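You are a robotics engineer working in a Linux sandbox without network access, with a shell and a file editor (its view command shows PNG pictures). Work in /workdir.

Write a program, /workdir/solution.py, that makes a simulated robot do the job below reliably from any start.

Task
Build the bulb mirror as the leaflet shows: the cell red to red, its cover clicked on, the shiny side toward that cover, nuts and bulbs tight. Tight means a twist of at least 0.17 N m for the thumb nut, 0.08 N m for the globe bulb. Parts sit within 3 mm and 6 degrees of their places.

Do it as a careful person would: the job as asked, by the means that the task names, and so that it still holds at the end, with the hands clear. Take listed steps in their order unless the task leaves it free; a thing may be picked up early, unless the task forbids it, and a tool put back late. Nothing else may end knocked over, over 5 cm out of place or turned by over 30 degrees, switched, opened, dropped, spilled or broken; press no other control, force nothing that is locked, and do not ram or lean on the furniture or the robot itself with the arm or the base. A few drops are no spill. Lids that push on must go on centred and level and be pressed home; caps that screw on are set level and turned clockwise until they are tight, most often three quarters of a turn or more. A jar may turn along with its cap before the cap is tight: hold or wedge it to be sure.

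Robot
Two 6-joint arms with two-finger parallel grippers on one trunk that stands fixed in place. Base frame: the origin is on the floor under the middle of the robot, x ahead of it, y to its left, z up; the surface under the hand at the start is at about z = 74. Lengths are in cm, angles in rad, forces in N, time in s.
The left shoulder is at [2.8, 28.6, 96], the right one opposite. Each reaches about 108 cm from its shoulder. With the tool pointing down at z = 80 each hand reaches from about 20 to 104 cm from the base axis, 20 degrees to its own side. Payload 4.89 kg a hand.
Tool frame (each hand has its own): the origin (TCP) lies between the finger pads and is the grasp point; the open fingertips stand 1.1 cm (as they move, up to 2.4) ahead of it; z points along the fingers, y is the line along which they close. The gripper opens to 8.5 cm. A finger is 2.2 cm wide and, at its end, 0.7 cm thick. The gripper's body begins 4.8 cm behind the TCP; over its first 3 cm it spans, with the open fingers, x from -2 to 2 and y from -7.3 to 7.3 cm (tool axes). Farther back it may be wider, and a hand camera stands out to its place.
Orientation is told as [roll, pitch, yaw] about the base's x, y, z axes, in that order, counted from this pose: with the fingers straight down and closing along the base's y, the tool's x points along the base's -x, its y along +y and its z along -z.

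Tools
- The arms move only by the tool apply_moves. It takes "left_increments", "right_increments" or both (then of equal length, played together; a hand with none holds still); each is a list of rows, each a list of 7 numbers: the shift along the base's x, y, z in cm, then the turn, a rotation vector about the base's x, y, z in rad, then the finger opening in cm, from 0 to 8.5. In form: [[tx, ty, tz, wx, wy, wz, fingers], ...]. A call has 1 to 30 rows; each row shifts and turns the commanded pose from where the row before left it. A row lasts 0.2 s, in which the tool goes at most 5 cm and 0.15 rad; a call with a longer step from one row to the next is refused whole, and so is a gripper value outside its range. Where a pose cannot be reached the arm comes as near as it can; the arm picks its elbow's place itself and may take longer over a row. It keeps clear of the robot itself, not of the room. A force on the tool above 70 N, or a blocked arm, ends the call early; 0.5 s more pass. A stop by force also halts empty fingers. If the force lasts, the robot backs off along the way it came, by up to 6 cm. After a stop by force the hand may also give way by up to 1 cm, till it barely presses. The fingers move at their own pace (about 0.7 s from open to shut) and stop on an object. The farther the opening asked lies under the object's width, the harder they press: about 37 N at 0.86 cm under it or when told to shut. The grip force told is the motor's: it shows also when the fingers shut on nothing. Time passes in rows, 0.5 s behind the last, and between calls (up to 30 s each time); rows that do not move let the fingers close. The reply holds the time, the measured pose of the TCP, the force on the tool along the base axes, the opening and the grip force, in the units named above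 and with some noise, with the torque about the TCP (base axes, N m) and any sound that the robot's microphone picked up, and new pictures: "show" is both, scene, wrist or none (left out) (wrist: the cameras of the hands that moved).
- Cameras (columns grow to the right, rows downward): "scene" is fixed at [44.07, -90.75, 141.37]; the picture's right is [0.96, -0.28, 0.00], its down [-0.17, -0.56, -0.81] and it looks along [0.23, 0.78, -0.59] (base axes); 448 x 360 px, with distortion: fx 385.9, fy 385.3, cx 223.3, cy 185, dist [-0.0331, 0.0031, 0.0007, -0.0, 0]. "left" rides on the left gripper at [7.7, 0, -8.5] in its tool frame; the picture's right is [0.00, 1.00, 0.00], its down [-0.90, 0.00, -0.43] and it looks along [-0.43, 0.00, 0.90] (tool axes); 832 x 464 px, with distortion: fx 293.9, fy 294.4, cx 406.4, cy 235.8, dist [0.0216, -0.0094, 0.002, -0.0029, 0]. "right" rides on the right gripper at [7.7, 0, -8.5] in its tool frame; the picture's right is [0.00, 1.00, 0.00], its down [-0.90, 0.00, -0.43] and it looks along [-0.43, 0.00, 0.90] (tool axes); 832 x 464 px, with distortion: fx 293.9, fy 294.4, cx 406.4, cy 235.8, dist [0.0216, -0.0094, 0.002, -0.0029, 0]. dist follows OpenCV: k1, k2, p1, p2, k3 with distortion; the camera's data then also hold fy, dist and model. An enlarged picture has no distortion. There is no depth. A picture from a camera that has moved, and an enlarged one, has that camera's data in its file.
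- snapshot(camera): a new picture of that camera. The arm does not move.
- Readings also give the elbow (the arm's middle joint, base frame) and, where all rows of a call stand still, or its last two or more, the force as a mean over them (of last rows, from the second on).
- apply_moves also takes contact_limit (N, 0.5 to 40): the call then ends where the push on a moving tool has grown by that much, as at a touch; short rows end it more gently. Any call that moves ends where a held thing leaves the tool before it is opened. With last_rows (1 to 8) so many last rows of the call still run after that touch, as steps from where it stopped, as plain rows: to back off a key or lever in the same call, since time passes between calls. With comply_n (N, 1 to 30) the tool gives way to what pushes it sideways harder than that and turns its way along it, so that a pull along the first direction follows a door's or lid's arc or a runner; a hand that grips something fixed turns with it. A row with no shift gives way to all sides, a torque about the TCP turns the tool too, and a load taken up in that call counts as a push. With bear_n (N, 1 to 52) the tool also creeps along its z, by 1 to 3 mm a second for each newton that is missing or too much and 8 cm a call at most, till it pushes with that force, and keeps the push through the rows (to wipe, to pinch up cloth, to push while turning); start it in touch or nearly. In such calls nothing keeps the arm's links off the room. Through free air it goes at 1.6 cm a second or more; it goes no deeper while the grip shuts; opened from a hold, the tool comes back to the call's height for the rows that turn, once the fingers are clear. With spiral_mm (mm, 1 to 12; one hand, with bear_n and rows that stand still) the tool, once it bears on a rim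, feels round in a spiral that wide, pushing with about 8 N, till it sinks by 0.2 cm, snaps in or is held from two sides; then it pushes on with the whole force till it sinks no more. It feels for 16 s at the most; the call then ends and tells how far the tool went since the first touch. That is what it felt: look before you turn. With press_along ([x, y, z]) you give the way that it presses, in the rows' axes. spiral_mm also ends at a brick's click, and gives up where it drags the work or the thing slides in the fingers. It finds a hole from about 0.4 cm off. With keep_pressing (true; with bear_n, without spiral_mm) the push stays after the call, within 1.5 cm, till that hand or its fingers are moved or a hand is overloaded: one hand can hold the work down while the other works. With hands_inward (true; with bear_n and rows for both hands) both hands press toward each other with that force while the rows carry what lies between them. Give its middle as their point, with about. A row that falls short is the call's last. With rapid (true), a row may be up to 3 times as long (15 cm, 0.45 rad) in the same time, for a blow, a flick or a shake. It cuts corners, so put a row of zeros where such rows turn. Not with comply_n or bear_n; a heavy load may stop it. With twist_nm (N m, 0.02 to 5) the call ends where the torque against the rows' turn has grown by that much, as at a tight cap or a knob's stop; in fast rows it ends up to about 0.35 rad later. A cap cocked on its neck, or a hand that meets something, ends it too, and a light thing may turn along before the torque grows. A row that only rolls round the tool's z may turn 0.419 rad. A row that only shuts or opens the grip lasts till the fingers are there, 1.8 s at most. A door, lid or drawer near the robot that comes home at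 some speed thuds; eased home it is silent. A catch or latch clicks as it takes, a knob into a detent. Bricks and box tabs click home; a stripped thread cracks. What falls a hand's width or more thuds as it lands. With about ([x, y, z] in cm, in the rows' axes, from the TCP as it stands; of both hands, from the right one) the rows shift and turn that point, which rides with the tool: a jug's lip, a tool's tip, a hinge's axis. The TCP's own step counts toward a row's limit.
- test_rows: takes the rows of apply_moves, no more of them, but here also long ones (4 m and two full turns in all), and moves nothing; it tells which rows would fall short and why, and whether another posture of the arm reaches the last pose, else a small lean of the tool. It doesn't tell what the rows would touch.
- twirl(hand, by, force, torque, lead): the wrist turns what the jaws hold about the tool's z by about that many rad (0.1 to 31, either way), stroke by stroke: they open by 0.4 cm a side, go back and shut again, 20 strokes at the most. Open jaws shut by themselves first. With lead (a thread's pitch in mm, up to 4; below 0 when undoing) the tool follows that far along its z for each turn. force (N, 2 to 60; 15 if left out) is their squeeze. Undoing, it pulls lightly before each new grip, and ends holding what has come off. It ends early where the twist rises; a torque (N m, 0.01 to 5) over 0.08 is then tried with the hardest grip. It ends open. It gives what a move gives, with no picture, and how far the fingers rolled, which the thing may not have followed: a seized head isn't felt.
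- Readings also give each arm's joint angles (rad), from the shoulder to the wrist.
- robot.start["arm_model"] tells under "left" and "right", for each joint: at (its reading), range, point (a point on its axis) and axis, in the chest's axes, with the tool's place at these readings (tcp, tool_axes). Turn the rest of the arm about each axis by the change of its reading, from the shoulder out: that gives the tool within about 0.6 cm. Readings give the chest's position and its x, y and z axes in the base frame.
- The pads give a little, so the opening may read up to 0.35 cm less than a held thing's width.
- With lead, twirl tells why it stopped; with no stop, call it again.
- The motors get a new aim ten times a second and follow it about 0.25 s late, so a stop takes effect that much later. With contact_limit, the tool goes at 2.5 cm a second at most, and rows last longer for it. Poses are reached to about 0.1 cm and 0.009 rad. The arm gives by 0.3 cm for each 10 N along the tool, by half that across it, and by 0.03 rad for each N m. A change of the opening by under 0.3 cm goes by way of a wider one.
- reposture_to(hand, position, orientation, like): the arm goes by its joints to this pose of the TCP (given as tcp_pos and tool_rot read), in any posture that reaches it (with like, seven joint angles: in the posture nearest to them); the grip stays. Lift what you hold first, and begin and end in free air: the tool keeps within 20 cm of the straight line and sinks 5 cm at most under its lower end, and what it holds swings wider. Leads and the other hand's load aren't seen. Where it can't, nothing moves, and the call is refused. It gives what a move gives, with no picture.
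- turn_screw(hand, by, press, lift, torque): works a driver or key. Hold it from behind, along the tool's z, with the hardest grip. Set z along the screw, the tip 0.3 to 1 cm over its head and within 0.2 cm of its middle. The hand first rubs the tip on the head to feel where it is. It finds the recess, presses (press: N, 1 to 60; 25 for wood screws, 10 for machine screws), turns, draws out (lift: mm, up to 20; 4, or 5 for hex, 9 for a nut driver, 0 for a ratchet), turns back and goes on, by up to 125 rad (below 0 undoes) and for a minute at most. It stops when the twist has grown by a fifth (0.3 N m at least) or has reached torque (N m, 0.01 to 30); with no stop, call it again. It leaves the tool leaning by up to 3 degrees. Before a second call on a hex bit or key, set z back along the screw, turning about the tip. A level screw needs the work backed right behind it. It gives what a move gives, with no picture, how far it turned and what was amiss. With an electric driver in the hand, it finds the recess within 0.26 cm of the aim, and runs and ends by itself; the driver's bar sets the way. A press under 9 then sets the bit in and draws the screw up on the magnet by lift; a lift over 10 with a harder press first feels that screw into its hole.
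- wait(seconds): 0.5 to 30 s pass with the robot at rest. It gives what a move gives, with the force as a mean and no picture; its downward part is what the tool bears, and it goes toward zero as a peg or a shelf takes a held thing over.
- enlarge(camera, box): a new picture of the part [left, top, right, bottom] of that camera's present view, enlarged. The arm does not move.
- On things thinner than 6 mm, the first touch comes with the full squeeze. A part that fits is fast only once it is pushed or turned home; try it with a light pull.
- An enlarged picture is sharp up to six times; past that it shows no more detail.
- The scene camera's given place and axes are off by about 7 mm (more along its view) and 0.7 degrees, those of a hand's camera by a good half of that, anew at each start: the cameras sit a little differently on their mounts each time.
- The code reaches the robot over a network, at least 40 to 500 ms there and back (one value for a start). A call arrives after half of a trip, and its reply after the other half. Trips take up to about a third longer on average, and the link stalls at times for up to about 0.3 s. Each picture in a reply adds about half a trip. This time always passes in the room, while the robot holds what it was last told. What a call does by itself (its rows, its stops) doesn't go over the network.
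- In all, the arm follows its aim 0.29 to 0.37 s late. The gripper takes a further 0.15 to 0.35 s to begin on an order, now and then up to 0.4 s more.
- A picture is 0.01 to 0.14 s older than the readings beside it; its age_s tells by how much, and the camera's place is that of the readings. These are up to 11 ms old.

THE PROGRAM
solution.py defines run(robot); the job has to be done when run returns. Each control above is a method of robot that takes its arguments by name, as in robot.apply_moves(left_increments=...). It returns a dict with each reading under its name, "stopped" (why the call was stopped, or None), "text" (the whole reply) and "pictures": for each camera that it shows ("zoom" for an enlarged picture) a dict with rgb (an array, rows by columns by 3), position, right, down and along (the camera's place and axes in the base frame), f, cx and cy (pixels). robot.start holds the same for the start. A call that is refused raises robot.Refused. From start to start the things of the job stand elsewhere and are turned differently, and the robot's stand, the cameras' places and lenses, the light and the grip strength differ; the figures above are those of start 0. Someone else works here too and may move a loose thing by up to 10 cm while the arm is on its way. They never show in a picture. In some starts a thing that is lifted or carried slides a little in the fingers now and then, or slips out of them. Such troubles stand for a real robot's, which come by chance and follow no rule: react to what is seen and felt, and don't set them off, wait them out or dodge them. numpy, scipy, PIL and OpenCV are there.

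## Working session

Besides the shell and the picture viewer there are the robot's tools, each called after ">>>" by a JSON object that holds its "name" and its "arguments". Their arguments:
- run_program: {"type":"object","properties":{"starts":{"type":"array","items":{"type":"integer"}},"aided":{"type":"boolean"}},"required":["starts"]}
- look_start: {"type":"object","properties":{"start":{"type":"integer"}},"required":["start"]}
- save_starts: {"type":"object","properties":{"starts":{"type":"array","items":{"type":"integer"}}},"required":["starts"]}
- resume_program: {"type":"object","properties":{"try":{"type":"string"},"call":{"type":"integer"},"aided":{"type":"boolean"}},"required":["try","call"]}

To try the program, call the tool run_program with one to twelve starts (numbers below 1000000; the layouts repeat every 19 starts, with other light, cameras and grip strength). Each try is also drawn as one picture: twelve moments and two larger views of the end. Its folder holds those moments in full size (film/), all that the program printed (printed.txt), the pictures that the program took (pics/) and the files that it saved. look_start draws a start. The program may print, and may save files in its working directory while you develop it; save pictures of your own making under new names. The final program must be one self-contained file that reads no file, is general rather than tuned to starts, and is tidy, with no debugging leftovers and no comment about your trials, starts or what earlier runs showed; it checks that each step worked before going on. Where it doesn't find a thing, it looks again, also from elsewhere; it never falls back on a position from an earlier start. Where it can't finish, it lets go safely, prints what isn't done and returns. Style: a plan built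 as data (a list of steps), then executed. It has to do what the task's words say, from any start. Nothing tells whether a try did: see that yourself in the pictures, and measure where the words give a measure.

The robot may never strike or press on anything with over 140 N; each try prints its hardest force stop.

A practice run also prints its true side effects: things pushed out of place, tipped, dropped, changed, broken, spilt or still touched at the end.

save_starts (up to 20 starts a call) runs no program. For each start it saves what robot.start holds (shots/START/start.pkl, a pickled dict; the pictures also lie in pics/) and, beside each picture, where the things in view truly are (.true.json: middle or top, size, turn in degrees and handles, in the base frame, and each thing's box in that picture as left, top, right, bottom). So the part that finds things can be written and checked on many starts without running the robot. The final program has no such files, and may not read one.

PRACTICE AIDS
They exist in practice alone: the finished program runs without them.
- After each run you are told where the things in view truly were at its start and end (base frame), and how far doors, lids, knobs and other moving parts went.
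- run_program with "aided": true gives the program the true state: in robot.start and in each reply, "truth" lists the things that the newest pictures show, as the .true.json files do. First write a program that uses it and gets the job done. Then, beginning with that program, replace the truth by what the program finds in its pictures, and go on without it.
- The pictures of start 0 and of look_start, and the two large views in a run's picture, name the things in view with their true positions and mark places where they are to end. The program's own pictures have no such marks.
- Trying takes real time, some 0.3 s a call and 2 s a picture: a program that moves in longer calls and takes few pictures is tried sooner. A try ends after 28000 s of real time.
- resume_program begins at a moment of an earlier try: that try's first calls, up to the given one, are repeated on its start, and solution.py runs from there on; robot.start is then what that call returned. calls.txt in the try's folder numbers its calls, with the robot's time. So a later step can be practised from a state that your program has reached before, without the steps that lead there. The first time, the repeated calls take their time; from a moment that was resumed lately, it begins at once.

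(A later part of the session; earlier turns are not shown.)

```bash
cd /workdir && cat src/g_planning.py && sed -n 1,300p src/h_builder.py
```

```text
# ---------------------------------------------------------------- planning
SIDESTEPS = np.vstack([NONE, 4 * circle(8), 10 * circle(8)])


def route(hand, goal, obstacles, lowest=0.0):
    """Poses, one to a row, that take a hand and its load to a goal clear of the obstacles; None if there are none.

    It tries the straight way and ways up, over and down: first with ample room and not under the lowest height, then
    slower ones with less. The wrist rolls within its range."""
    start, arm = hand.aim, hand.arm
    load = carry(hand.held, hand.load.kind.model.skin(1.0)) if hand.load else None

    def room(poses):
        least = np.minimum(hand_room(obstacles, poses, hand.width), hand.arm_room(obstacles, poses))
        return least if load is None else np.minimum(least, obstacles.distance(carry(poses, load)).min(1))

    def leg(a, b, step):
        rolls = arm.roll(np.stack([a, b]))
        swing = np.cross(a[:3, 2], b[:3, 2])
        end = frame(b[:3, 3], rot(unit(swing) * angle_between(a[:3, 2], b[:3, 2])) @ a[:3, :3])
        distance, angle = gap(a, end)
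        count = int(max(distance / step, (angle + abs(rolls[1] - rolls[0])) / 0.13)) + 1
        while True:
            poses = arm.rolled(between(a, end, count), np.linspace(*rolls, count + 1)[1:])
            if norm(rotvec(poses @ inverse(np.vstack([a[None], poses[:-1]])))).max() < 0.145 or count > 120:
                return poses
            count += 1 + count // 8

    def passable(corners, clearance):
        poses = np.vstack([leg(a, b, 1.5) for a, b in zip(corners, corners[1:])])
        needed = np.minimum.reduce([np.full(len(poses), clearance)] + [
            least - 0.15 * (2.2 / clearance) + 0.14 * clearance * norm(poses[:, :2, 3] - end[:2, 3])
            for least, end in zip(ends, (start, goal))])
        return (room(poses) > needed).all()

    def way_up(end, height, clearance, sidesteps):
        """The corners of a way from an end up to a height: straight, or with a step aside and the tool set upright."""
        upright = rot(unit(np.cross(end[:3, 2], -EZ)) * lean(end)) @ end[:3, :3]
        ways = [[end, frame((*end[:2, 3], height), end[:3, :3])]] + [
            [end, shifted(end, aside + EZ), frame((*(end[:3, 3] + aside)[:2], height), upright)] for aside in sidesteps]
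        return next((way for way in ways if passable(way, clearance)), None)

    ends = room(np.stack([start, goal]))
    if ends[1] < 0:
        return None
    top = max(start[2, 3], goal[2, 3])
    direct = [None] * bool(min(start[2, 3], goal[2, 3]) >= lowest or norm(goal[:2, 3] - start[:2, 3]) < 6)
    heights = [*direct, *(max(top, lowest) + np.array([0, 1.5, 3, 6, 10, 15, 20]))]
    for clearance, height, sidesteps in [*product([2.2], heights, [()]), *product([1.0], [*heights[:4], None], [()]),
                                         *product([1.0], max(top, lowest) + np.array([1, 8, 16]), [SIDESTEPS]),
                                         *product([1.0], top + np.arange(0, 9, 2), [()])]:
        up = [start] if height is None else way_up(start, height, clearance, sidesteps)
        down = up and ([goal] if height is None else way_up(goal, height, clearance, sidesteps))
        if down and passable([up[-1], down[-1]], clearance):
            corners, pace = up + down[::-1], clearance * (1.4 if hand.load else 2.0)
            legs = [np.vstack([leg(a, b, pace), b[None]]) for a, b in zip(corners, corners[1:]) if sum(gap(a, b)) > 0.01]
            return np.vstack(legs + [goal[None]])
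    return None


def viewpoints(points, elevations, stretch=1.0):
    """Tool poses from which a hand's camera has the points in the upper middle of its picture."""
    middle = (points.min(0) + points.max(0)) / 2
    distance, poses = stretch * np.clip(2.2 * norm(points - middle).max(), 24, 42), []
    for elevation, heading in product(elevations, range(0, 360, 20)):
        sight = (turned(EZ, heading) @ turned(EY, -elevation))[:3, :3] @ -EZ
        axes = (turned(EZ, heading) @ turned(EY, 19 - elevation))[:3, :3] @ DOWN
        poses.append(frame(middle - distance * sight - axes @ (7.7, 0, -8.5), axes))
    return np.array(poses)


def knowledge(view, things, others, spread):
    """How much a view would tell about the things' pose, as an information matrix in units of its spread."""
    points, _, out, outer = visible_edges(view, things, others)
    edges = Edges(points, out, outer, np.zeros(len(points)), outer, 0.04)
    slopes = edges.slopes(frame(things[0].middle)) * spread
    return edges.weight * slopes.T @ slopes


@lru_cache(maxsize=None)
def pinches(kind, hold):
    """The tool's poses on a part, in the part's frame, that keep the open hand clear of it; and what each costs."""
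    poses, costs = [], []
    for (rank, depth), flip, angle in product(enumerate(hold.depths), (1,) if kind.alike is ANY_SPIN else (1, -1), range(0, 360, 10)):
        across = flip * np.eye(3)[hold.across]
        ahead = turned(across, angle)[:3, :3] @ -EZ
        poses.append(frame(hold.point + (depth - tip_reach(hold.width)) * ahead, np.c_[np.cross(across, ahead), across, ahead]))
        costs.append(hold.cost + 0.25 * rank)
    poses = np.array(poses)
    clear = hand_room(Solids([(kind.model, UPRIGHT)]), backed_off(poses, (0, 2, 4)), min(8.5, hold.width + 0.7)).min(1) > 0.1
    return poses[clear], np.array(costs)[clear]


def placing_room(hand, obstacles, tools, width, rise):
    """How much room a hand has to come down from rise cm above each pose, to open there, and to draw back."""
    descent = shifted(tools[:, None], np.linspace(0, rise, 6)[:, None] ** 2 / rise * EZ)
    return np.minimum.reduce([hand_room(obstacles, descent, width).min(1),
                              hand_room(obstacles, backed_off(tools, (0, 1.5, 3.5, 6)), min(8.5, width + 0.8)).min(1),
                              hand.arm_room(obstacles, tools), hand.arm_room(obstacles, shifted(tools, (rise + 2.4) * EZ))])


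@dataclass
class Grasp:
    cost: float
    hand: Hand
    hold: Hold
    opening: float
    tool: np.ndarray  # in the part's frame, as the part lies
    target: np.ndarray  # the part's pose at which it is let go


def plan_grasp(scene, hands, part, targets, rise):
    """The best way to pick a part up so that it can be lowered, from rise cm above, to one of the target poses."""
    kind, obstacles, plans = part.kind, scene.obstacles([part]), []
    for hold in kind.holds:
        if plans and min(plan.cost for plan in plans) < hold.cost + 0.2:
            break
        tools, costs = pinches(kind, hold)
        tools, costs = (np.array(kind.alike)[:, None] @ tools).reshape(-1, 4, 4), np.tile(costs, len(kind.alike))
        steep = lean(part.pose @ tools) < 1.0
        tools, costs = tools[steep], (costs + lean(part.pose @ tools))[steep]
        if not len(tools):
            continue
        picks = part.pose @ tools
        for pose in scene.tried:
            costs += 0.4 * ((norm(picks[:, :3, 3] - pose[:3, 3]) < 0.6) & (norm(rotvec(picks @ inverse(pose))) < 0.3))
        openings, least = np.zeros(len(tools)), hand_room(obstacles, picks, hold.width)
        for extra, penalty in ((1.5, 0), (0.7, 0.3)):
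            untried, opening = np.flatnonzero((openings == 0) & (least > 0.1)), min(8.5, hold.width + extra)
            if len(untried):
                room = hand_room(obstacles, backed_off(picks[untried], (0, 0.9, 2.5, 4.5, 7)), opening)
                openings[untried] = opening * (room.min(1) > 0.12)
                costs[untried] += (penalty + 0.6 * np.maximum(0, 1 - room[:, 1:].min(1))) * (room.min(1) > 0.12)
        tools, costs, openings = tools[openings > 0], costs[openings > 0], openings[openings > 0]
        for hand in hands if len(tools) else ():
            picks = part.pose @ tools
            reachable = np.minimum(hand.arm_room(obstacles, picks), hand.arm_room(obstacles, shifted(picks, 12 * EZ))) > 0.5
            side = 0.012 * abs(part.pose[1, 3] - hand.arm.points[0, 1])
            places = np.array(targets)[:, None] @ tools
            total = costs + side + 0.03 * np.abs(hand.arm.roll(picks)) + 1.5 * lean(places)
            total[(lean(places) > 0.9) | ~reachable] = np.inf
            order = np.argsort(total, axis=None)[:min(720, np.isfinite(total).sum())]
            for first in range(0, len(order), 60):
                target, tool = np.unravel_index(order[first:first + 60], total.shape)
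                ends = places[target, tool]
                room = placing_room(hand, obstacles, ends, hold.width, rise)
                cost = total[target, tool] + 0.5 * np.maximum(0, 1 - room) + 0.03 * np.abs(hand.arm.roll(ends))
                plans += [Grasp(cost[k], hand, hold, openings[tool[k]], tools[tool[k]], targets[target[k]])
                          for k in np.flatnonzero(room > 0.1)]
                if (room > 0.1).any():
                    break
    return min(plans, key=lambda plan: plan.cost, default=None)


# ---------------------------------------------------------------- the work
HOVER = 17.2  # height over the table at which a part's underside clears the rods and sockets
SURVEY_HEIGHT = 112.0
CLEAR_OF_TRUNK = 23.0
FOOT_SLID = np.array([0.3, 0.3, 0.02, 0.001, 0.001, 0.03])
IN_FINGERS = np.array([0.3, 0.04, 0.3, 0.004, 0.1, 0.004])
GLOBE_IN_FINGERS = np.array([0.3, 0.04, 0.3, 0.1, 0.1, 0.1])
SEATED = np.array([0.04, 0.04, 0.3, 0.01, 0.01, 0.02])
ON_THREAD = np.array([0.1, 0.1, 0.4, 0.05, 0.05, 0.05])
# Where to feel for the way in, in the foot's frame, after each look.
NUDGES = [np.vstack([NONE, radius * circle(4) @ rot(turn * EZ)]) for radius, turn in ((0.13, np.pi / 4), (0.16, 0), (0.26, np.pi / 4), (0.3, 0))]


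class Builder:
    def __init__(self, robot):
        self.link, self.scene = Link(robot), Scene()
        self.hands = self.link.hands
        self.missing = {}  # how many parts of each kind are still to go in
        self.fallen = set()  # the kinds of which a part has slipped out of the fingers
        self.surveys = 0

    # ------------------------------------------------------------ getting about
    def obstacles(self, hand, with_other=True):
        solids = self.scene.obstacles([hand.load])
        return solids + Solids(hand.other.bulk(), margin=1.5) if with_other else solids

    def way(self, hand, goal):
        """A route that passes over all loose things, since these may have been moved."""
        points = np.vstack([hand_skin(8.5)[0]] + ([carry(hand.held, hand.load.kind.model.skin(1.0))] if hand.load else []))
        below = max(-(points @ pose[2, :3]).min() for pose in (hand.aim, goal))
        lowest = self.scene.skyline([hand.load]) + below + 2 if self.scene.built else SURVEY_HEIGHT
        return route(hand, goal, self.obstacles(hand), lowest)

    def follow(self, hand, poses):
        stopped = hand.play(poses)
        self.check_load(hand)
        if stopped:
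            raise Trouble(f"the {hand.side} arm was stopped on its way")
        hand.settle(poses[-1])

    def travel(self, hand, goal):
        """Takes a hand to a pose through free air. The other hand makes way if it must."""
        poses = self.way(hand, goal)
        if poses is None and not hand.other.load:
            self.park(hand.other)
            poses = self.way(hand, goal)
        if poses is None:
            raise Trouble(f"there is no free way for the {hand.side} hand")
        self.follow(hand, poses)

    def leave(self, hand):
        """Takes a hand out to its own side. Tells whether there was a way."""
        goal = frame((48, np.sign(hand.arm.points[0, 1]) * 42, SURVEY_HEIGHT - 4), DOWN)
        poses = self.way(hand, hand.arm.rolled(goal[None], np.clip(hand.arm.roll(hand.aim[None]), -2.5, 2.5))[0])
        if poses is not None:
            self.follow(hand, poses)
        return poses is not None

    def park(self, hand):
        if not (self.leave(hand) or self.leave(hand.other) and self.leave(hand)):
            raise Trouble(f"the {hand.side} hand has no way out")

    def make_way(self, hand, poses):
        """Sends the other hand off if it is near any of these poses of a hand."""
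        other = Solids(hand.other.bulk(), margin=1.3)
        if min(hand_room(other, poses, 8.5).min(), hand.arm_room(other, poses).min()) < 2.4:
            self.park(hand.other)

    def check_load(self, hand):
        if hand.load and not hand.pinches(hand.hold.width):
            part, hand.load = hand.load, None
            self.scene.loose.remove(part)
            self.fallen.add(part.kind)
            raise Trouble(f"the {part.kind.name} is not in the fingers any more")

    @property
    def holder(self):
        return next((hand for hand in self.hands if hand.load), None)

    def nearest_hand(self, thing):
        return min(self.hands, key=lambda hand: abs(thing.pose[1, 3] - hand.arm.points[0, 1]))

    # ------------------------------------------------------------ looking
    def vantage(self, hand, points, subjects, known=(), elevations=(20, 38, 55), sweep=()):
        """Takes a hand's camera to where it has the points in view and adds most to the known views of the subjects.

        These are (things, spread) pairs. It keeps clear of the other hand at the poses of its sweep; with none, that
        hand can be sent off."""
        if hand.width < 8:
            hand.grip(8.5)
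        robot, obstacles = hand.other.bulk(), self.scene.obstacles()
        for pose in sweep:
            obstacles += Solids(hand.other.bulk(pose), margin=2.0)
        for choice in (elevations, (8, 30, 46, 65)):
            poses = np.stack([viewpoints(points, choice, stretch) for stretch in (1.0, 1.35, 0.75, 1.7)], 1)
            poses = np.vstack([poses, [[hand.aim] * 4]]).reshape(-1, 4, 4)
            room = np.minimum(hand_room(obstacles, poses, 8.5), hand.arm_room(obstacles, poses))
            free = ((room > 2.0) & (poses[:, 0, 3] > CLEAR_OF_TRUNK)).reshape(-1, 4)
            poses = poses[(4 * np.arange(len(free)) + free.argmax(1))[free.any(1)]]
            if len(poses) < (4 if choice is elevations else 1):
                continue
            views, rolls = [hand.view_from(pose, robot=robot) for pose in poses], hand.arm.roll(np.vstack([poses, hand.aim[None]]))
            framed = np.array([view.frames(view.project(points)).mean() > 0.6 for view in views], bool)
            merit = -0.02 * norm(poses[:, :3, 3] - hand.aim[:3, 3]) - 0.3 * np.abs(rolls[:-1] - rolls[-1])
            for things, spread in subjects:
                others = self.scene.solids(things)
                before = np.eye(6) + sum(knowledge(view, things, others, spread) for view in known)
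                merit += [np.linalg.slogdet(before + knowledge(view, things, others, spread))[1] for view in views]
            for pose in poses[framed][np.argsort(-merit[framed])[:6]]:
                if sum(gap(pose, hand.aim)) < 0.01:
                    return
                if not len(sweep) or self.way(hand, pose) is not None:
                    return self.travel(hand, pose)
        raise Trouble(f"the {hand.side} camera has no place to look from")

    def overview(self):
        """Pictures of the whole table from above, from other places each time."""
        left, right = self.hands
        shift, heading = ((0, 0), (5, 35), (-5, -35), (9, 70), (0, -70))[self.surveys % 5]
        self.surveys += 1
        views = []
        for hand, x, y in ((left, 46, 44), (right, 46, -10), (left, 72, 44), (right, 72, -10),
                           (right, 72, -44), (left, 72, 10), (right, 46, -44), (left, 46, 10)):
            if hand.load:
                continue
            if hand.width < 8:
                hand.grip(8.5)
            axes = (turned(EZ, heading * np.sign(y)) @ turned(EY, 5))[:3, :3] @ DOWN
            try:
                self.travel(hand, frame((x + shift, y, SURVEY_HEIGHT), axes))
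                views.append(hand.glance())
            except Trouble as trouble:
                print(f"One view is left out: {trouble}.")
        return views

    def first_look(self):
        """Finds the table, the furniture, the foot and the parts, and calibrates both cameras on the foot."""
        scene = self.scene = Scene()
        views = self.overview()
        for hand in self.hands:
            own = [view for view in views if view.camera is hand.camera]
            if not own:
                raise Trouble(f"there is no picture from the {hand.side} camera")
            hand.camera.correction = np.eye(4)
            hand.camera.balance(own)
        scene.find_table(views)
        atlas = scene.chart(views)
        scene.find_furniture(atlas)
        if not scene.find_foot(atlas):
            raise Trouble("the foot is not to be seen")
        calibrate(scene.foot, views, scene.solids(scene.built), (1, 0.7, 0.5, 0.3, 0.2))
        self.find_parts(scene.chart(views))
        close = [view for hand in self.hands for view in self.views_around_foot(hand)]
        others = scene.solids(scene.built)
        calibrate(scene.foot, close, others, (0.7, 0.5, 0.3, 0.2, 0.12, 0.08, 0.08))
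        for view in close:
            matched, shown = edge_tally([scene.foot], [view], others)
            if matched < 0.55 * shown:
                raise Trouble("the pictures of the foot do not agree with each other")
        for thing in scene.furniture + scene.loose:
            self.refine(thing, views, LOOSE * 0.5 if thing.kind.holds else ON_TABLE, 0.5)

    def views_around_foot(self, hand):
        """Close pictures of the foot, with the wrist rolled and leaning in ways that show how the camera sits."""
        points, views = self.scene.foot.skin(), []
        wanted = [(20, -2.3), (48, -1.0), (20, 0.0), (48, 1.0), (20, 2.3)]
        for elevation, roll in wanted[::1 if hand.arm.roll(hand.aim[None])[0] < 0 else -1]:
            poses, obstacles = viewpoints(points, [elevation, 0.75 * elevation]), self.scene.obstacles()
            free = np.minimum(hand_room(obstacles, poses, 8.5), hand.arm_room(obstacles, poses)) > 2.3
            misfit = np.abs(hand.arm.roll(poses) - roll) + 0.5 * (np.arange(len(poses)) >= len(poses) / 2) + 99 * ~free
            self.travel(hand, poses[misfit.argmin()])
            views += hand.look(points)
        return views

    def find_parts(self, atlas):
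        """Finds anew all the parts that are neither built in nor in a hand."""
        scene = self.scene
        scene.loose = [hand.load for hand in self.hands if hand.load]
        for anyhow, kind in product((False, True), (COVER, PANEL, POST, BAR, CELL, BULB, NUT)):
            count = self.missing.get(kind, 0) - sum(part.kind is kind for part in scene.loose)
            if count > 0:
                scene.find_parts(kind, atlas, count, anyhow)
        for view in atlas.views:
            view.forget()

    def survey(self):
        atlas = self.scene.chart(self.overview())
        self.scene.find_furniture(atlas)
        if not self.scene.find_foot(atlas):
            raise Trouble("the foot is not to be seen")
        self.find_parts(atlas)

    def follow_foot(self, views):
        """Measures the foot anew by all that is built on it, as it slides easily. Tells whether it is about where it was."""
        scene = self.scene
        result = fit(scene.built, views, scene.solids(scene.built), scene.foot.pose, FOOT_SLID, 0.3, 5)
        if result.edges < 0.6:
            return False
        level = result.change @ scene.foot.pose
        level = frame((*level[:2, 3], TABLE), rot(np.arctan2(level[1, 0], level[0, 0]) * EZ))
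        change = level @ inverse(scene.foot.pose)
        for thing in scene.built:
            thing.pose = change @ thing.pose
        return True

    def check_foot(self, views):
        """Follows the foot; if it has been moved, looks for it again, and gives up the present move."""
        if not self.follow_foot(views):
            for hand in self.hands:
                self.park(hand)
            self.survey()
            raise Trouble("the foot was not where it had been")

    def refine(self, thing, views, spread=LOOSE * 0.5, reach=0.3):
        result = max((fit([thing], views, self.scene.solids([thing]), frame(thing.middle), spread, *effort)
                      for effort in ((reach, 3), (0.12, 1))), key=lambda found: found.score)
        if result.good:
            thing.pose = result.change @ thing.pose
        return result.good

    def inspect(self, part):
        """Looks closely at a loose part, from further sides till it is clear how it lies. Tells whether it is still there."""
        hand, kind, others = self.nearest_hand(part), part.kind, self.scene.solids([part])
        fallen, views = bool(kind in (COVER, NUT, BULB) and (kind in self.fallen or part.pose[2, 2] < 0.9)), []
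        for look, (reach, clear) in enumerate(((0.4, 0.8), (0.6, 0.74), (0.5, 0.5))):
            self.vantage(hand, part.skin(), [([part], LOOSE)], views or part.views[-1:], (38, 55))
            views += hand.look(part.skin())
            result, pose = best_reading(kind, part.pose, views, others, LOOSE * 0.5, reach, 6, fallen)
            if result.colour < 0.2 or result.edges > clear and look >= fallen:
                break
        if not result.good:
            return False
        stayed = norm(Thing(kind, pose).middle - part.middle) < 0.5
        part.pose = pose
        self.refine(part, part.views * int(stayed) + views)
        part.views = views
        return True

    def choose_part(self, step):
        """The loose part for a step, closely seen where it lies now."""
        seat = self.seats(step)[0][:3, 3]
        for _ in range(5):
            parts = [part for part in self.scene.loose if part.kind is step.kind]
            if parts:
                part = min(parts, key=lambda part: (part.awkward, norm(part.pose[:3, 3] - seat)))
                if part.awkward < 2 and self.inspect(part):
                    return part
                print(f"The {step.kind.name} is looked for anew.")
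            self.survey()
        raise Trouble(f"no loose {step.kind.name} is to be seen")

    # ------------------------------------------------------------ picking
    def take_hold(self, part, grasp):
        """Closes a hand on a part, after a last look at it from just above."""
        hand, above = grasp.hand, backed_off(grasp.tool, [6.0])[0]
        self.make_way(hand, part.pose @ np.stack([above, grasp.tool]))
        hand.opening = grasp.opening
        self.travel(hand, part.pose @ above)
        views, before, earlier, part.views = hand.look(part.skin()), part.pose, part.views, []
        part.awkward += 1
        seen = self.refine(part, earlier + views)
        matched, shown = edge_tally([part], views, self.scene.solids([part]))
        if not seen or offset(part.kind, part.pose, before)[0] > 0.5 or matched < 0.4 * shown:
            raise Trouble(f"the {part.kind.name} is not where it was")
        tool = part.pose @ grasp.tool
        self.scene.tried.append(tool)
        hand.slide(backed_off(tool, [4.5])[0])
        if hand.slide(tool, 0.5, contact_limit=6) and gap(hand.pose, tool)[0] > 0.25:
            hand.slide(backed_off(hand.aim, [5.0])[0])
            raise Trouble(f"the fingers met something on the way to the {part.kind.name}")
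        hand.pinch(grasp.hold.width, part.kind.force)
        if not hand.pinches(grasp.hold.width):
            hand.grip(grasp.opening)
            hand.slide(backed_off(hand.aim, [6.0])[0])
            raise Trouble(f"the fingers did not close on the {part.kind.name} as they should")
        hand.load, hand.hold, hand.source = part, grasp.hold, part.pose
        hand.held = shifted(inverse(grasp.tool), carry(inverse(hand.pose), tool[:3, 3]) * [1, 0, 1])

    def lift(self, hand):
        """Lifts a part straight up, out of what it lies in or sits on."""
        part = hand.load
        others, skin = self.scene.solids([part]), part.skin()
        rise = next((rise for rise in np.arange(3, 18, 1.5) if others.distance(skin + rise * EZ).min() > 1.0), 18)
        stuck = hand.slide(shifted(hand.aim, 1.5 * EZ), 0.4, contact_limit=15)
        self.check_load(hand)
        if stuck:
            self.release(hand)
            raise Trouble(f"the {part.kind.name} is stuck")
        hand.slide(shifted(hand.aim, (rise - 1.5) * EZ), 1.5)
        self.check_load(hand)

    def release(self, hand):
        hand.let_go(hand.hold.width + 0.8)
        hand.slide(backed_off(hand.aim, [1.5])[0], 0.5)
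        hand.slide(backed_off(hand.aim, [4.5])[0])

    def seats(self, step):
        """Where a part may be let go: in its seat, or at the start of its thread."""
        pose = shifted(self.scene.foot.pose @ step.seat, step.kind.thread.start * EZ if step.kind.thread else 0)
        return [pose @ turn for turn in step.kind.alike]
```

```bash
cd /workdir && sed -n 300,670p src/h_builder.py
```

```text
        return [pose @ turn for turn in step.kind.alike]

    def rise_over(self, step):
        return TABLE + HOVER - Thing(step.kind, self.seats(step)[0]).skin()[:, 2].min()

    def fetch(self, step, part):
        """Picks a part up in a way that suits its seat. Tells whether it could; if not, it moves it to a better place."""
        grasp = plan_grasp(self.scene, self.hands, part, self.seats(step), self.rise_over(step) + 1.5)
        if grasp:
            self.take_hold(part, grasp)
            self.lift(grasp.hand)
            return True
        print(f"The {step.kind.name} cannot go in as it lies; it is set down elsewhere first.")
        for rest in part.kind.rests:
            targets = self.table_poses(part, rest)
            grasp = plan_grasp(self.scene, self.hands, part, targets, 3.0)
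            if grasp:
                self.take_hold(part, grasp)
                self.lift(grasp.hand)
                self.set_down(grasp.hand, [grasp.target])
                return False
        part.awkward += 1
        raise Trouble(f"the fingers cannot get at the {part.kind.name}")

    # ------------------------------------------------------------ putting
    def table_poses(self, part, rest):
        spot = self.scene.free_spot(part, (self.holder or self.nearest_hand(part)).arm.points[0])
        spins = part.kind.alike if abs(rest[2, 2]) < 0.99 or part.kind.alike is not ANY_SPIN else [UPRIGHT]
        return [frame(spot) @ turn @ lying(part.kind, rest, TABLE) @ spin for turn in ANY_SPIN for spin in spins]

    def best_target(self, hand, targets, rise):
        """Which of the targets suits the way in which the hand holds its part."""
        tools = np.array(targets) @ inverse(hand.held)
        room = placing_room(hand, self.obstacles(hand, False), tools, hand.hold.width, rise)
        turn = np.abs(hand.arm.roll(tools) - hand.arm.roll(hand.aim[None]))
        cost = np.where((room > -0.1) & (lean(tools) < 1.05), lean(tools) + 0.1 * turn + np.maximum(0, 1.5 - room), np.inf)
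        return int(cost.argmin()) if np.isfinite(cost).any() else None

    def find_load(self, hand, views):
        """Fits a held part to the views: where it was taken, or else slid down between the fingers."""
        part, others, best = hand.load, self.scene.solids([hand.load]), Fit(UPRIGHT)
        spread = GLOBE_IN_FINGERS if part.kind is BULB else IN_FINGERS
        for slip, reach, tries in [(0, 0.14, 1)] + [(slip, 0.4, 5) for slip in (0, 0.6, 1.2, 1.8, 2.4)]:
            slid = frame(-slip * EZ)
            pivot = slid @ frame(carry(part.pose, hand.hold.point), hand.pose[:3, :3])
            result = fit(moved([part], slid), views, others, pivot, spread, reach, tries)
            if result.edges > best.edges + 0.02:
                best, best.change = result, result.change @ slid
            if best.edges > (0.8 if tries > 1 else 0.88):
                break
        return best

    def measure_load(self, hand, depth, step=None):
        """Measures with both cameras how a part sits in the fingers, and where its seat is, depth cm under it."""
        part, watcher, scene, known = hand.load, hand.other, self.scene, []
        subjects = [([part], LOOSE)] + [(scene.built, FOOT_SLID)] * bool(step)
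        for least in (0.75, 0.7, 0.6, 0.6):
            points, before = np.vstack([part.skin(), scene.around(step)]) if step else part.skin(), part.middle
            views = hand.look(part.skin())
            self.vantage(watcher, points, subjects, views + known, sweep=shifted(hand.aim, np.linspace(0, -depth, 3)[:, None] * EZ))
            views += watcher.look(part.skin())
            hand.rest(1)
            self.check_load(hand)
            result = self.find_load(hand, views)
            if result.edges > 0.55:
                part.pose = result.change @ part.pose
                hand.held = inverse(hand.pose) @ part.pose
            if result.edges < least:
                known += views
            elif norm(part.middle - before) < 0.5:
                if step:
                    self.check_foot(watcher.look(scene.around(step)) + hand.look(scene.around(step)))
                return
        raise Trouble(f"it is not clear how the {part.kind.name} sits in the fingers")

    def align(self, hand, target):
        """Brings a held part as exactly to a pose as the arm allows: turned once, then only shifted."""
        for attempt in range(3):
            turn = target[:3, :3] @ hand.load.pose[:3, :3].T
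            turn = turn if attempt == 0 and norm(rotvec(turn)) > 0.006 else np.eye(3)
            place = target[:3, 3] - turn @ hand.pose[:3, :3] @ hand.held[:3, 3]
            if attempt and norm(place[:2] - hand.aim[:2, 3]) < 0.05 and abs(place[2] - hand.aim[2, 3]) < 0.15:
                return
            hand.slide(frame(place, turn @ hand.aim[:3, :3]), 1.0)
            self.check_load(hand)

    def lower(self, hand, depth, force, step=0.2):
        """Lowers a hand till it is stopped, by depth cm at most. Tells how far the part went."""
        before = hand.pose[2, 3]
        hand.slide(shifted(hand.aim, -depth * EZ), step, contact_limit=force)
        self.check_load(hand)
        return before - hand.pose[2, 3]

    def set_down(self, hand, targets=None):
        """Stands a held part on the table: at one of the targets, or else on any free spot."""
        part = hand.load
        for targets in [targets] if targets else [self.table_poses(part, rest) for rest in part.kind.rests]:
            choice = self.best_target(hand, targets, 3.0)
            if choice is not None:
                hover = shifted(targets[choice], 3.0 * EZ)
                self.travel(hand, shifted(hover, EZ) @ inverse(hand.held))
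                try:
                    self.measure_load(hand, 4)
                    self.align(hand, hover)
                except Trouble:
                    if not hand.load:
                        raise
                self.lower(hand, 1.8, 4, 0.5)
                self.lower(hand, 2.5, 2.5, 0.12)
                return self.release(hand)
        raise Trouble(f"the {part.kind.name} cannot be set down as it is held")

    def insert(self, hand, step):
        """Carries a part over its seat, measures it there, and lowers it in by feel."""
        part, kind, rise = hand.load, step.kind, self.rise_over(step)
        choice = self.best_target(hand, self.seats(step), rise)
        if choice is None:
            self.set_down(hand)
            raise Trouble(f"the {kind.name} could not go in as it was held")

        def above(height):
            return shifted(self.seats(step)[choice], height * EZ)

        self.make_way(hand, np.stack([above(0), above(rise)]) @ inverse(hand.held))
        self.travel(hand, above(rise + 2) @ inverse(hand.held))
        for attempt, nudges in enumerate(NUDGES):
            for _ in range(3):
                self.measure_load(hand, rise + 2, step)
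                distance, angle = gap(part.pose, above(rise + 1.5))
                if distance < 1.5 and angle < 0.1:
                    break
                self.travel(hand, above(rise + 2) @ inverse(hand.held))
            if attempt:
                self.leave(hand.other)
            self.link.sounds = ""
            self.align(hand, above(rise + 0.4))
            if self.feel_in(hand, above(0), nudges @ self.scene.foot.pose[:3, :3].T) and self.press_home(hand, above(0)):
                return self.release(hand)
            short = part.pose[2, 3] - above(0)[2, 3]
            print(f"The {kind.name} stopped {short:.1f} cm short of its seat.")
            hand.slide(shifted(hand.aim, (rise + 2 - short) * EZ), 0.8)
            self.check_load(hand)
        self.set_down(hand)
        raise Trouble(f"the {kind.name} does not go in")

    def feel_in(self, hand, seat, nudges):
        """Lowers a part to its mate and taps about there, till it sinks in. Tells whether it did."""
        part = hand.load
        mouth, depth = shifted(seat, part.kind.entry * EZ), min(0.6, part.kind.entry)
        free = part.pose[2, 3] - mouth[2, 3] - 0.8
        if free > 1 and self.lower(hand, free, 5, 0.5) < free - 0.5:
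            return False
        for nudge in nudges:
            self.align(hand, shifted(mouth, nudge + 0.4 * EZ))
            self.lower(hand, 0.4 + depth, 5, 0.15)
            if part.pose[2, 3] < mouth[2, 3] - 0.55 * depth:
                return True
            hand.slide(shifted(hand.aim, 0.35 * EZ), 0.4)
        return False

    def press_home(self, hand, seat):
        """Lowers a part the rest of its way, and past its catch. Tells whether it got there."""
        part = hand.load
        for force in (5, 8, 12, 12):
            left = part.pose[2, 3] - seat[2, 3]
            if left < 1.2 or self.lower(hand, left - 0.6, force, 0.5) > left - 0.9:
                self.lower(hand, part.pose[2, 3] - seat[2, 3] + 0.5, force, 0.12)
            left = part.pose[2, 3] - seat[2, 3]
            if part.kind.clicks:
                if left < 0.3 and (self.link.sounds or force > 10 and left < 0.15):
                    return True
            elif left < 0.2 or left < 0.35 and force > 5:
                return True
            sideways = hand.read("force") * [1, 1, 0]
            hand.slide(shifted(hand.aim, 0.2 * EZ + 0.1 * unit(sideways) * (norm(sideways) > 2)), 0.2)
        return False

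    def push_down(self, step, part):
        """Straightens a part that is nearly in its seat and presses it down, unless its thread has already taken it."""
        seat = min(self.seats(step), key=lambda seat: gap(part.pose, seat)[1])
        height = part.pose[2, 3] - seat[2, 3]
        if step.kind.thread and height < -0.2:
            return self.nearest_hand(part)
        grasp = plan_grasp(self.scene, self.hands, part, [seat], 0.5)
        if not grasp:
            raise Trouble(f"the fingers cannot get at the {part.kind.name}")
        self.take_hold(part, grasp)
        grasp.hand.slide(shifted(seat, height * EZ) @ grasp.tool, 0.2)
        self.lower(grasp.hand, height + 0.6, 5 if step.kind.thread else 12, 0.1)
        self.release(grasp.hand)
        return grasp.hand

    def misfit(self, step, part):
        """How far a part is from its seat, or from anywhere along its thread: in cm and rad."""
        seat, thread = self.scene.foot.pose @ step.seat, step.kind.thread
        height = np.clip(part.pose[2, 3] - seat[2, 3], 0, thread.start) if thread else 0
        return offset(step.kind, part.pose, shifted(seat, height * EZ))

    def measure_seated(self, hand, step, part):
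        """Measures a part at its seat with both cameras. Tells whether it is to be seen there."""
        scene, views = self.scene, []
        points, spread = np.vstack([part.skin(), scene.around(step)]), ON_THREAD if step.kind.thread else SEATED
        seat = min(self.seats(step), key=lambda seat: gap(part.pose, seat)[1])
        on_foot = inverse(scene.foot.pose) @ frame((*seat[:2, 3], part.pose[2, 3]), seat[:3, :3])
        for watcher in (hand, hand.other, hand.other):
            part.pose = scene.foot.pose @ on_foot
            if views:
                self.vantage(watcher, points, [([part], spread), (scene.built, FOOT_SLID)], views, sweep=[watcher.other.aim])
            views += watcher.look(points)
            if watcher is not hand and self.follow_foot(views):
                part.pose = scene.foot.pose @ on_foot
                result = fit([part], views, scene.solids([part]), frame(part.middle), spread, 0.3, 6)
                if result.good or result.edges > 0.85:
                    part.pose, part.views = result.change @ part.pose, views
                    return True
        return False

    def put_in(self, step):
        """Brings a part to its seat, or onto its thread, and sees that it is there. Returns the hand and the part."""
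        kind = step.kind
        for _ in range(5):
            hand, slack = self.holder, 1.5 if kind.thread else 1
            part = hand.load if hand else self.choose_part(step)
            distance, angle = self.misfit(step, part)
            if not hand and distance < 1.0 and angle < 0.35:
                hand, slack = self.push_down(step, part), slack + 0.2
            elif hand or self.fetch(step, part):
                hand = self.holder
                self.insert(hand, step)
            else:
                continue
            if self.measure_seated(hand, step, part):
                distance, angle = self.misfit(step, part)
                if distance < 0.25 * slack and angle < 0.08 * slack:
                    return hand, part
                print(f"The {kind.name} is {distance:.2f} cm and {np.degrees(angle):.0f} degrees off its seat.")
        raise Trouble(f"the {kind.name} does not stay in its seat")

    # ------------------------------------------------------------ screwing
    def screw_poses(self, hand, part, rolls):
        """The tool's poses, from straight above, on a part that stands on its thread."""
        hold = part.kind.holds[0]
        point = part.pose[:3, 3] + (hold.point[2] + tip_reach(hold.width) - hold.depths[0]) * EZ
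        return hand.arm.rolled(np.stack([frame(point, DOWN)] * len(rolls)), np.array(rolls))

    def roll(self, hand, angle, rate, pitch=0.0, **options):
        """Rolls the wrist clockwise, following a thread. Tells how far it got and whether it was stopped."""
        before, count = hand.arm.roll(hand.pose[None])[0], int(abs(angle) / rate) + 1
        angles = np.r_[np.arange(1, count + 1) / count, 1][:, None] * angle * EZ
        stopped = hand.play(hand.aim @ frame(angles * pitch / (2 * np.pi), rot(angles)), **options)
        return hand.arm.roll(hand.pose[None])[0] - before, stopped

    def regrip(self, hand, step, part, force):
        """Opens the fingers, rolls back, looks where the foot is now, and closes them on the part again."""
        scene, width = self.scene, step.kind.holds[0].width
        hand.grip(width + 0.8)
        self.roll(hand, -ROLL_LIMIT - hand.arm.roll(hand.aim[None])[0], 0.41)
        self.check_foot(hand.look(scene.around(step)))
        part.pose = frame((*carry(scene.foot.pose, step.seat[:3, 3])[:2], part.pose[2, 3]))
        goal = self.screw_poses(hand, part, [-ROLL_LIMIT])[0]
        if hand.slide(goal, 0.5, contact_limit=5) and gap(hand.pose, goal)[0] > 0.3:
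            raise Trouble(f"the fingers met something beside the {step.kind.name}")
        if gap(hand.aim, goal)[0] > 0.05:
            hand.slide(goal)
        hand.pinch(width, force)
        if abs(hand.width - width) > 0.6:
            raise Trouble(f"the fingers did not close on the {step.kind.name} as they should")

    def screw(self, hand, step, part):
        """Turns a part down its thread and tightens it, then sees that it is in its seat."""
        width, obstacles = step.kind.holds[0].width, self.scene.obstacles()
        rolls = np.linspace(-ROLL_LIMIT, ROLL_LIMIT, 12)
        hand = max((hand, hand.other), key=lambda hand: min(1, hand.arm_room(obstacles, self.screw_poses(hand, part, rolls)).min()))
        spin = self.screw_poses(hand, part, rolls)
        self.make_way(hand, np.vstack([spin, shifted(spin, 5 * EZ)]))
        hand.opening = width + 0.8
        self.travel(hand, shifted(spin[0], 4 * EZ))
        try:
            self.run_down(hand, step, part)
            self.tighten(hand, step, part)
        finally:
            if hand.pose[2, 3] < spin[0, 2, 3] + 2:
                hand.grip(width + 0.8)
                hand.slide(backed_off(hand.aim, [5.0])[0], 1.0)
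        if not self.measure_seated(hand, step, part):
            raise Trouble(f"the {step.kind.name} is not to be seen in its seat")
        distance, _ = offset(step.kind, part.pose, self.scene.foot.pose @ step.seat)
        if distance > 0.25:
            raise Trouble(f"the {step.kind.name} is {distance:.2f} cm off its seat")

    def run_down(self, hand, step, part):
        """Turns a part stroke by stroke, with a light grip, till its twist begins to rise."""
        thread, seat = step.kind.thread, TABLE + step.seat[2, 3]
        for _ in range(int(thread.start / thread.pitch) + 5):
            self.regrip(hand, step, part, 8)
            near = part.pose[2, 3] < seat + thread.pitch + 0.1
            angle, stopped = self.roll(hand, 2 * ROLL_LIMIT, 0.2 if near else 0.41, thread.pitch, twist_nm=0.055)
            part.pose[2, 3] = max(seat, part.pose[2, 3] - angle * thread.pitch / (2 * np.pi))
            if stopped and (part.pose[2, 3] < seat + thread.pitch + 0.15 or angle < 1):
                return

    def tighten(self, hand, step, part):
        """Turns in small steps till the twist is ample; or safely enough, if the grip gives way before."""
        for margin in (1.3, 1.15, 1.15, 1.15):
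            self.regrip(hand, step, part, step.kind.force)
            wanted, angle, twists = margin * step.kind.thread.tight + 0.01, 0, [0.0] * 3
            while angle < 3:
                turn = 0.1 if twists[-1] < wanted - 0.14 else 0.05
                angle += turn
                hand.play([hand.aim @ frame(axes=rot(turn * EZ))])
                twists.append(hand.read("moment")[2])
                if np.mean(twists[-4:]) > wanted:
                    return
        raise Trouble(f"the {step.kind.name} does not get tight")

    # ------------------------------------------------------------ the whole job
    def persist(self, name, action, tries=8):
        for _ in range(tries):
            try:
                return action()
            except Trouble as trouble:
                print(f"At {name}: {trouble}.")
        raise Trouble(f"{name} did not succeed")

    def prepare(self, plan):
        for step in plan:
            self.missing[step.kind] = self.missing.get(step.kind, 0) + 1
        self.persist("the first look", self.first_look)

    def mount(self, step):
        hand, part = self.put_in(step)
        if step.kind.thread:
            self.screw(hand, step, part)
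        part.pose, part.views = self.scene.foot.pose @ step.seat, []
        self.scene.loose.remove(part)
        self.scene.built.append(part)
        self.missing[step.kind] -= 1

    def perform(self, step):
        self.persist(step.name, lambda: self.mount(step))

    def withdraw(self):
        """Sets down what is still held, on the table or else where it came from, and takes both hands clear of the work."""
        for hand in sorted(self.hands, key=lambda hand: not hand.load):
            for back in (False, True, True):
                try:
                    if hand.load:
                        self.set_down(hand, [hand.source] * back)
                    self.park(hand)
                    break
                except Trouble as trouble:
                    print(f"At clearing the {hand.side} hand: {trouble}.")


def run(robot):
    builder, pending = Builder(robot), list(PLAN)
    try:
        builder.prepare(PLAN)
        for step in PLAN:
            builder.perform(step)
            pending.remove(step)
            print(f"Done: {step.name}.")
    except Trouble as trouble:
        print(f"Stopped: {trouble}. Not done: {'; '.join(step.name for step in pending)}.")
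    builder.withdraw()
```

```bash
cd /workdir && cat dev/build.py dev/dbg.py dev/hook.py dev/lg.sh dev/t_way.py dev/t_vant.py dev/t_surv.py dev/t_foot.py dev/ed.py; ls runs | tail -12
```

```text
import glob,sys
def source(upto='z'): return ''.join(open(f).read() for f in sorted(glob.glob('/workdir/src/*.py')) if f.split('/')[-1][0]<=upto).rstrip()+'\n'
if __name__=='__main__':
    s=source()
    if len(sys.argv)>1:
        open('/workdir/dev/prog.py','w').write(s)
        s=s+'\n\n'+open(f'/workdir/dev/{sys.argv[1]}.py').read()
    open('/workdir/solution.py','w').write(s); compile(s,'solution.py','exec'); print(len(s.splitlines()),'lines')
# ================================================================ development wrapper
import sys as _sys, pickle as _pickle, time as _time, traceback as _tb, os as _os, builtins as _bi
cv2.setNumThreads(1)
np.set_printoptions(precision=2, suppress=True, linewidth=250)
_D = type('D', (), dict(log=None, n=0, pic=0, dump=0, link=None, truth=[], b=None))
_KINDS = {k.name: k for k in list(globals().values()) if isinstance(k, Kind)}
_NAMES = {'foot': 'mirror foot', 'post': 'grooved post', 'cover': 'battery cover', 'cell': 'battery cell', 'bulb': 'globe bulb', 'nut': 'thumb nut', 'panel': 'mirror panel', 'leaflet': 'mirror leaflet'}
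def _log(*a): _bi.print(*a, file=_D.log, flush=True)
def print(*a):
    _log('###', *a)
    if not str(a[0]).startswith('Done'): _bi.print(f"[{_D.n}]", str(a[0])[:200])
def _where():
    return '>'.join([f.name for f in _tb.extract_stack() if not f.name.startswith(('_', '<')) and f.name not in ('run', 'perform', 'persist', 'play', 'call', 'prepare', 'put_in', 'mount', 'slide', 'rest', 'lower')][-3:])
class _P(_pickle.Pickler):
    def persistent_id(s, o):
        if isinstance(o, Kind): return ('kind', o.name)
        if isinstance(o, Hold): return ('hold', o.point, o.across, o.width, o.depths, o.cost)
        if isinstance(o, Thing): return ('thing', id(o), o.kind.name, o.pose)
        if isinstance(o, View): return ('view', o.file, o.told, o.camera.correction, o.camera.table_tone, o.focal, o.centre, o.distortion, vars(o.robot), o.side)
        if isinstance(o, Solids): return ('solids', vars(o))
        if isinstance(o, Fit): return ('fit', vars(o))
def _dump(o):
    _D.dump += 1
    with open(f'dump/{_D.dump}.pkl', 'wb') as f: _P(f).dump(o)
    return _D.dump
_call = Link.call
def _lcall(s, control, **a):
    _D.n += 1
    r = _call(s, control, **a)
    if r.get('truth'): _D.truth = r['truth']['things'] if isinstance(r['truth'], dict) else r['truth']
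    side = a.get('camera') or next((k.split('_')[0] for k in a if k.endswith('ments')), 'right')
    if control in ('snapshot', 'enlarge'):
        _log(f"{_D.n} {side[0]} {control} {a.get('box', '')} {_where()}")
    else:
        g = lambda k: r[f'{side}_{k}']
        h = [h for h in s.hands if h.side == side][0]
        _log(f"{_D.n} t{r['time_s']:.0f} {side[0]} {len(a.get(side + '_increments', []))}r { {k: v for k, v in a.items() if not k.endswith('ments')} or ''} {g('tcp_pos')} e{gap(h.pose, h.aim)[0]:.2f}/{gap(h.pose, h.aim)[1]:.3f} F{g('force')} M{g('moment')} w{g('grip_width')}/{g('finger_force')} j{g('joint angles')[6]} {_where()} {'STOP' + str(r['stopped'])[14:17] + str(r['stopped']).split(':')[-1][:24] if r['stopped'] else ''} {r.get('heard') or ''}")
    return r
Link.call = _lcall
_vf = Hand.view_from
def _view_from(s, pose, picture=None, robot=None):
    v = _vf(s, pose, picture, robot); v.side = s.side; v.file = None
    if picture is not None:
        v.file = _os.path.abspath(f'dump/v{_D.n}.png'); cv2.imwrite(v.file, v.rgb[..., ::-1], [cv2.IMWRITE_PNG_COMPRESSION, 1])
    return v
Hand.view_from = _view_from
def _err(t):
    try: return _err2(t)
    except Exception as e: return repr(e)
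def _err2(t):
    m = t.kind.model.solids; lo, hi = (m[:, 1:4] - m[:, 4:7]).min(0), (m[:, 1:4] + m[:, 4:7]).max(0); c = carry(t.pose, (lo + hi) / 2)
    tr = min([u for u in _D.truth if u['name'] == _NAMES.get(t.kind.name, t.kind.name)], key=lambda u: norm(u['centre'] - c), default=None)
    o = f"at {c} yaw {np.degrees(np.arctan2(t.pose[1, 0], t.pose[0, 0])):.1f} tilt {np.degrees(angle_between(t.pose[:3, 2], EZ)):.1f}"
    return o + (f" TRUE d{tr['centre'] - c} yaw {tr['yaw']} tilt {tr['tilt']}" if tr else '')
_fit = fit
def fit(things, views, others, pivot, spread, reach=0.4, tries=1):
    r = _fit(things, views, others, pivot, spread, reach, tries); w = _where()
    if ('find_' not in w or 'find_load' in w) and not (w.endswith('best_reading>fit') and r.score < 1.15 and things[0].kind in (POST, BULB)):
        k = _dump(dict(things=things, views=views, others=others, pivot=pivot, spread=spread, reach=reach, tries=tries, result=r))
        t = moved(things, r.change)[0]
        _log(f"  FIT{k} {t.kind.name} {len(views)}v e{r.edges:.2f}({r.shown:.0f}) c{r.colour:.2f} moved {norm(t.middle - things[0].middle):.2f}/{np.degrees(norm(rotvec(r.change))):.1f} {_err(t)} {w}")
    return r
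_cal = calibrate
def calibrate(foot, views, others, reaches):
    k = _dump(dict(things=[foot], views=views, others=others)); _cal(foot, views, others, reaches)
    _log(f"  CAL{k}", _err(foot), [(h.camera.correction[:3, 3], rotvec(h.camera.correction) * 100) for h in _D.b.hands], np.array([np.divide(*edge_tally([foot], [v], others)) for v in views]))
_fp = Builder.find_parts
def _find_parts(s, atlas):
    k = _dump(dict(views=atlas.views, low=s.scene.low, high=s.scene.high, furniture=s.scene.furniture, built=s.scene.built, missing=s.missing)); t0 = _time.process_time(); _fp(s, atlas)
    _log(f"  SURVEY{k} {_time.process_time() - t0:.0f}s")
    for t in s.scene.things: _log('    ', t.kind.name, _err(t))
Builder.find_parts = _find_parts
_pg = plan_grasp
def plan_grasp(scene, hands, part, targets, rise):
    g = _pg(scene, hands, part, targets, rise)
    k = _dump(dict(things=scene.things, low=scene.low, high=scene.high, part=part, targets=targets, rise=rise))
    _log(f'  GRASP{k} {part.kind.name}', g and f'{g.hand.side} cost {g.cost:.2f} hold{part.kind.holds.index(g.hold)} open {g.opening:.1f} lean {lean(part.pose @ g.tool):.2f}/{lean(g.target @ g.tool):.2f}')
    return g
plan_grasp.__name__ = '_pg'
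_fi = Builder.feel_in
def _feel_in(s, hand, seat, nudges):
    _log(f'  IN {hand.load.kind.name}', _err(hand.load)); r = _fi(s, hand, seat, nudges); _log(f'  IN -> {r} rel', carry(inverse(s.scene.foot.pose), hand.load.pose[:3, 3]) - carry(inverse(s.scene.foot.pose), seat[:3, 3])); return r
Builder.feel_in = _feel_in
_lo = Builder.lower
def _lower(s, hand, *a):
    r = _lo(s, hand, *a); _log('    part rel', carry(inverse(s.scene.foot.pose), hand.load.pose[:3, 3])); return r
Builder.lower = _lower
_bi_init = Builder.__init__
def _binit(s, robot): _bi_init(s, robot); _D.b = s
Builder.__init__ = _binit
if _os.path.exists('/workdir/dev/hook.py'): exec(open('/workdir/dev/hook.py').read())
_run = run
def run(robot):
    _D.log = open('log.txt', 'w'); _os.makedirs('dump', exist_ok=True); t0 = _time.time()
    try: _run(robot)
    except Exception:
        _log(_tb.format_exc()); _bi.print(_tb.format_exc()[-400:])
    _bi.print(f"calls {_D.n} robot {_D.b.link.reading['time_s']:.0f}s real {_time.time() - t0:.0f}s cpu {_time.process_time():.0f}s built {len(_D.b.scene.built)}")
_pr = print
def print(*a):
    _pr(*a)
    if not str(a[0]).startswith('Done'):
        _D.bad = getattr(_D, 'bad', 0) + 1
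        if _D.bad > 9: raise RuntimeError('too many troubles')
#!/bin/bash
# lg.sh RUN from to [regex] : compact log lines
sed -n "$2,$3p" /workdir/runs/$1/log.txt | grep -E "${4:-.}" | sed -e "s/{'contact_limit': \([0-9.]*\)}/CL\1/" -e 's/ j-\?[0-9.]* / /' -e 's/stopped in row \([0-9]*\) ([a-z ]*): the force on the tool changed.*; the comm[a-z ]*/STOP\1 /' -e 's/, /,/g' | cut -c1-${5:-190}
from t_vant import *
Rb.start=pickle.load(open('/workdir/shots/1/start.pkl','rb'))
R='019_start39'
l=frame((48,42,108),DOWN)
import re
L=[x for x in open(f'/workdir/runs/{R}/log.txt') if re.match(r'4[0-3]\d t\d+ r',x)][-1]; print(L)
vs=[v for v in und(R,133)['views']+und(R,134)['views'] if v.side=='right']; r=vs[-1].told@inverse(MOUNT0)
b,part=builder(R,139,[l,r],[8.5,8.5]); d=und(R,139); h=b.hands[1]; print(h.aim[:3,3], h.arm.roll(h.aim[None]))
g=plan_grasp(b.scene,b.hands,part,d['targets'],d['rise']); goal=part.pose@backed_off(g.tool,[6.])[0]; O=b.obstacles(h); print(goal, h.arm.roll(goal[None]))
for t in b.scene.things: print(t.kind.name,t.pose[:3,3],round(yaw(t.pose)))
for dz in (0,3,6,9,12,15,18,21,25):
    p=shifted(goal,dz*EZ)[None]; print(dz,hand_room(O,p,8.5),hand_room(O,p,4.3),h.arm_room(O,p), h.arm.solve(p))
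for dz in (0,3,6,9,12,15,18,21,25):
    p=shifted(h.aim,dz*EZ)[None]; print(dz,hand_room(O,p,8.5),h.arm_room(O,p), h.arm.solve(p))
print(b.way(h,goal) is not None)
from t_bulb import *
class Rb:
    Refused=Exception
    start=pickle.load(open('/workdir/shots/3/start.pkl','rb'))
def builder(R,k,poses,widths):
    d=und(R,k); b=Builder(Rb); S=b.scene; S.low,S.high=d['low'],d['high']; T=d['things']; i=[t.kind for t in T].index(FOOT)
    S.furniture=T[:i]; rest=T[i:]; S.built=[t for t in rest if t.kind is FOOT or any(s.kind is t.kind and offset(t.kind,t.pose,T[i].pose@s.seat)[0]<.3 for s in PLAN)]; S.loose=[t for t in rest if t not in S.built]
    for h,p,w in zip(b.hands,poses,widths):
        b.link.reading[h.side+'_tcp_pos']=p[:3,3]; b.link.reading[h.side+'_tool_rot']=Rotation.from_matrix(p[:3,:3]@DOWN).as_euler('xyz'); b.link.reading[h.side+'_grip_width']=w; h.aim=p
    return b,d['part']
if __name__=='__main__':
    b,part=builder(R,111,[l.told@inverse(MOUNT0),r.told@inverse(MOUNT0)],[2.76,8.5]); hand,w=b.hands
    part.pose=frame(hand.aim[:3,3]+[-.2,.2,-4.4]); hand.load=part; hand.held=inverse(hand.aim)@part.pose; step=PLAN[8]
    def travel(h,p): print('go',p[:3,3],lean(p))
    b.travel=travel; way=b.way
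    def way2(h,p):
        o=way(h,p); v=h.view_from(p); print('way',p[:3,3],o is not None,len(visible_edges(v,[part],b.scene.solids([part]))[0]),np.degrees(angle_between(v.eye-part.middle,EZ)).round()); return o
    b.way=way2; kn=cur.knowledge; L=[]
    def k2(view,things,others,spread):
        o=kn(view,things,others,spread); L.append((view.eye,things[0].kind.name,o,len(visible_edges(view,things,others)[0]))); return o
    cur.knowledge=k2
    b.vantage(w,np.vstack([part.skin(),b.scene.around(step)]),[([part],LOOSE),(b.scene.built,FOOT_SLID)],A[:1],sweep=shifted(hand.aim,np.linspace(0,-3.2,3)[:,None]*EZ))
    P=[x for x in L if x[1]=='bulb']; F=[x for x in L if x[1]=='foot']; ld=lambda m:np.linalg.slogdet(np.eye(6)+m)[1]
    for p,f in list(zip(P,F))[1:]: print(p[0],p[3],f[3],round(ld(P[0][2]+p[2])-ld(P[0][2]),1),round(ld(F[0][2]+f[2])-ld(F[0][2]),1))
from und import *
def scene(R,k):
    d=und(R,k); S=Scene(); S.low,S.high=d['low'],d['high']; S.furniture,S.built=d['furniture'],d['built']; return S,S.chart(d['views']),d
if __name__=='__main__':
  for R in ('017_start29','016_start24'):
    S,A,d=scene(R,2)
    for kind in (COVER,PANEL,POST): S.find_parts(kind,A,d['missing'][kind] if 0 else 1+(kind is POST))
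    for anyhow in (False,True):
        for p in S.guesses(BAR,A,1,anyhow)[:5]:
            r,q=best_reading(BAR,p,A.views,S.solids(),LOOSE,.6,5); print(R,anyhow,Thing(BAR,p).middle,round(yaw(p)),round(p[2,2]),'->',Thing(BAR,q).middle,round(yaw(q)),np.degrees(angle_between(q[:3,2],EZ)).round(),f'{r.edges:.2f}({r.shown:.0f}) {r.colour:.2f}')
from t_surv import *
R='019_start38'
S,A,d=scene(R,122); cams={v.side:v.camera for v in d['views']}
def load(lo,hi):
    vs=[]
    for f in sorted(glob.glob(f'/workdir/runs/{R}/pics/*.json')):
        n,side=os.path.basename(f)[:-5].split('_')[:2]
        if lo<=int(n)<=hi and side in cams:
            j=json.load(open(f)); j['rgb']=cv2.imread(f[:-4]+'png')[...,::-1]; vs.append(mkview(j,cams[side]))
    return vs
vs=load(376,391); print(len(vs)); A=S.chart(vs)
built = moved(S.built, frame(TABLE * EZ) @ inverse(S.foot.pose))
for sc,ch in A.search(built,S.furniture,range(0,360,4),3): print(sc,ch[:3,3],yaw(ch))
r=fit(S.built,vs,S.solids(S.built),S.foot.pose,ON_TABLE,.9); print(r.edges,r.shown,r.colour)
sheet([draw(v,S.built,S.solids(S.built)) for v in vs],'/workdir/tmp/a.png',3,600)
def sub(f,a,b,n=1):
    f='/workdir/src/'+f if '/' not in f else f
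    s=open(f).read(); assert s.count(a)>=1,(f,a[:60]); assert n==0 or s.count(a)==n,(f,a[:60],s.count(a)); open(f,'w').write(s.replace(a,b))
def cut(f,a,z,b):
    f='/workdir/src/'+f if '/' not in f else f
    s=open(f).read(); i=s.index(a); j=s.index(z,i) if z else len(s); open(f,'w').write(s[:i]+b+s[j:])
018_start35
018_start36
018_start37
018_start44
019_start38
019_start39
019_start40
019_start41
019_start42
019_start43
019_start46
019_start63
```

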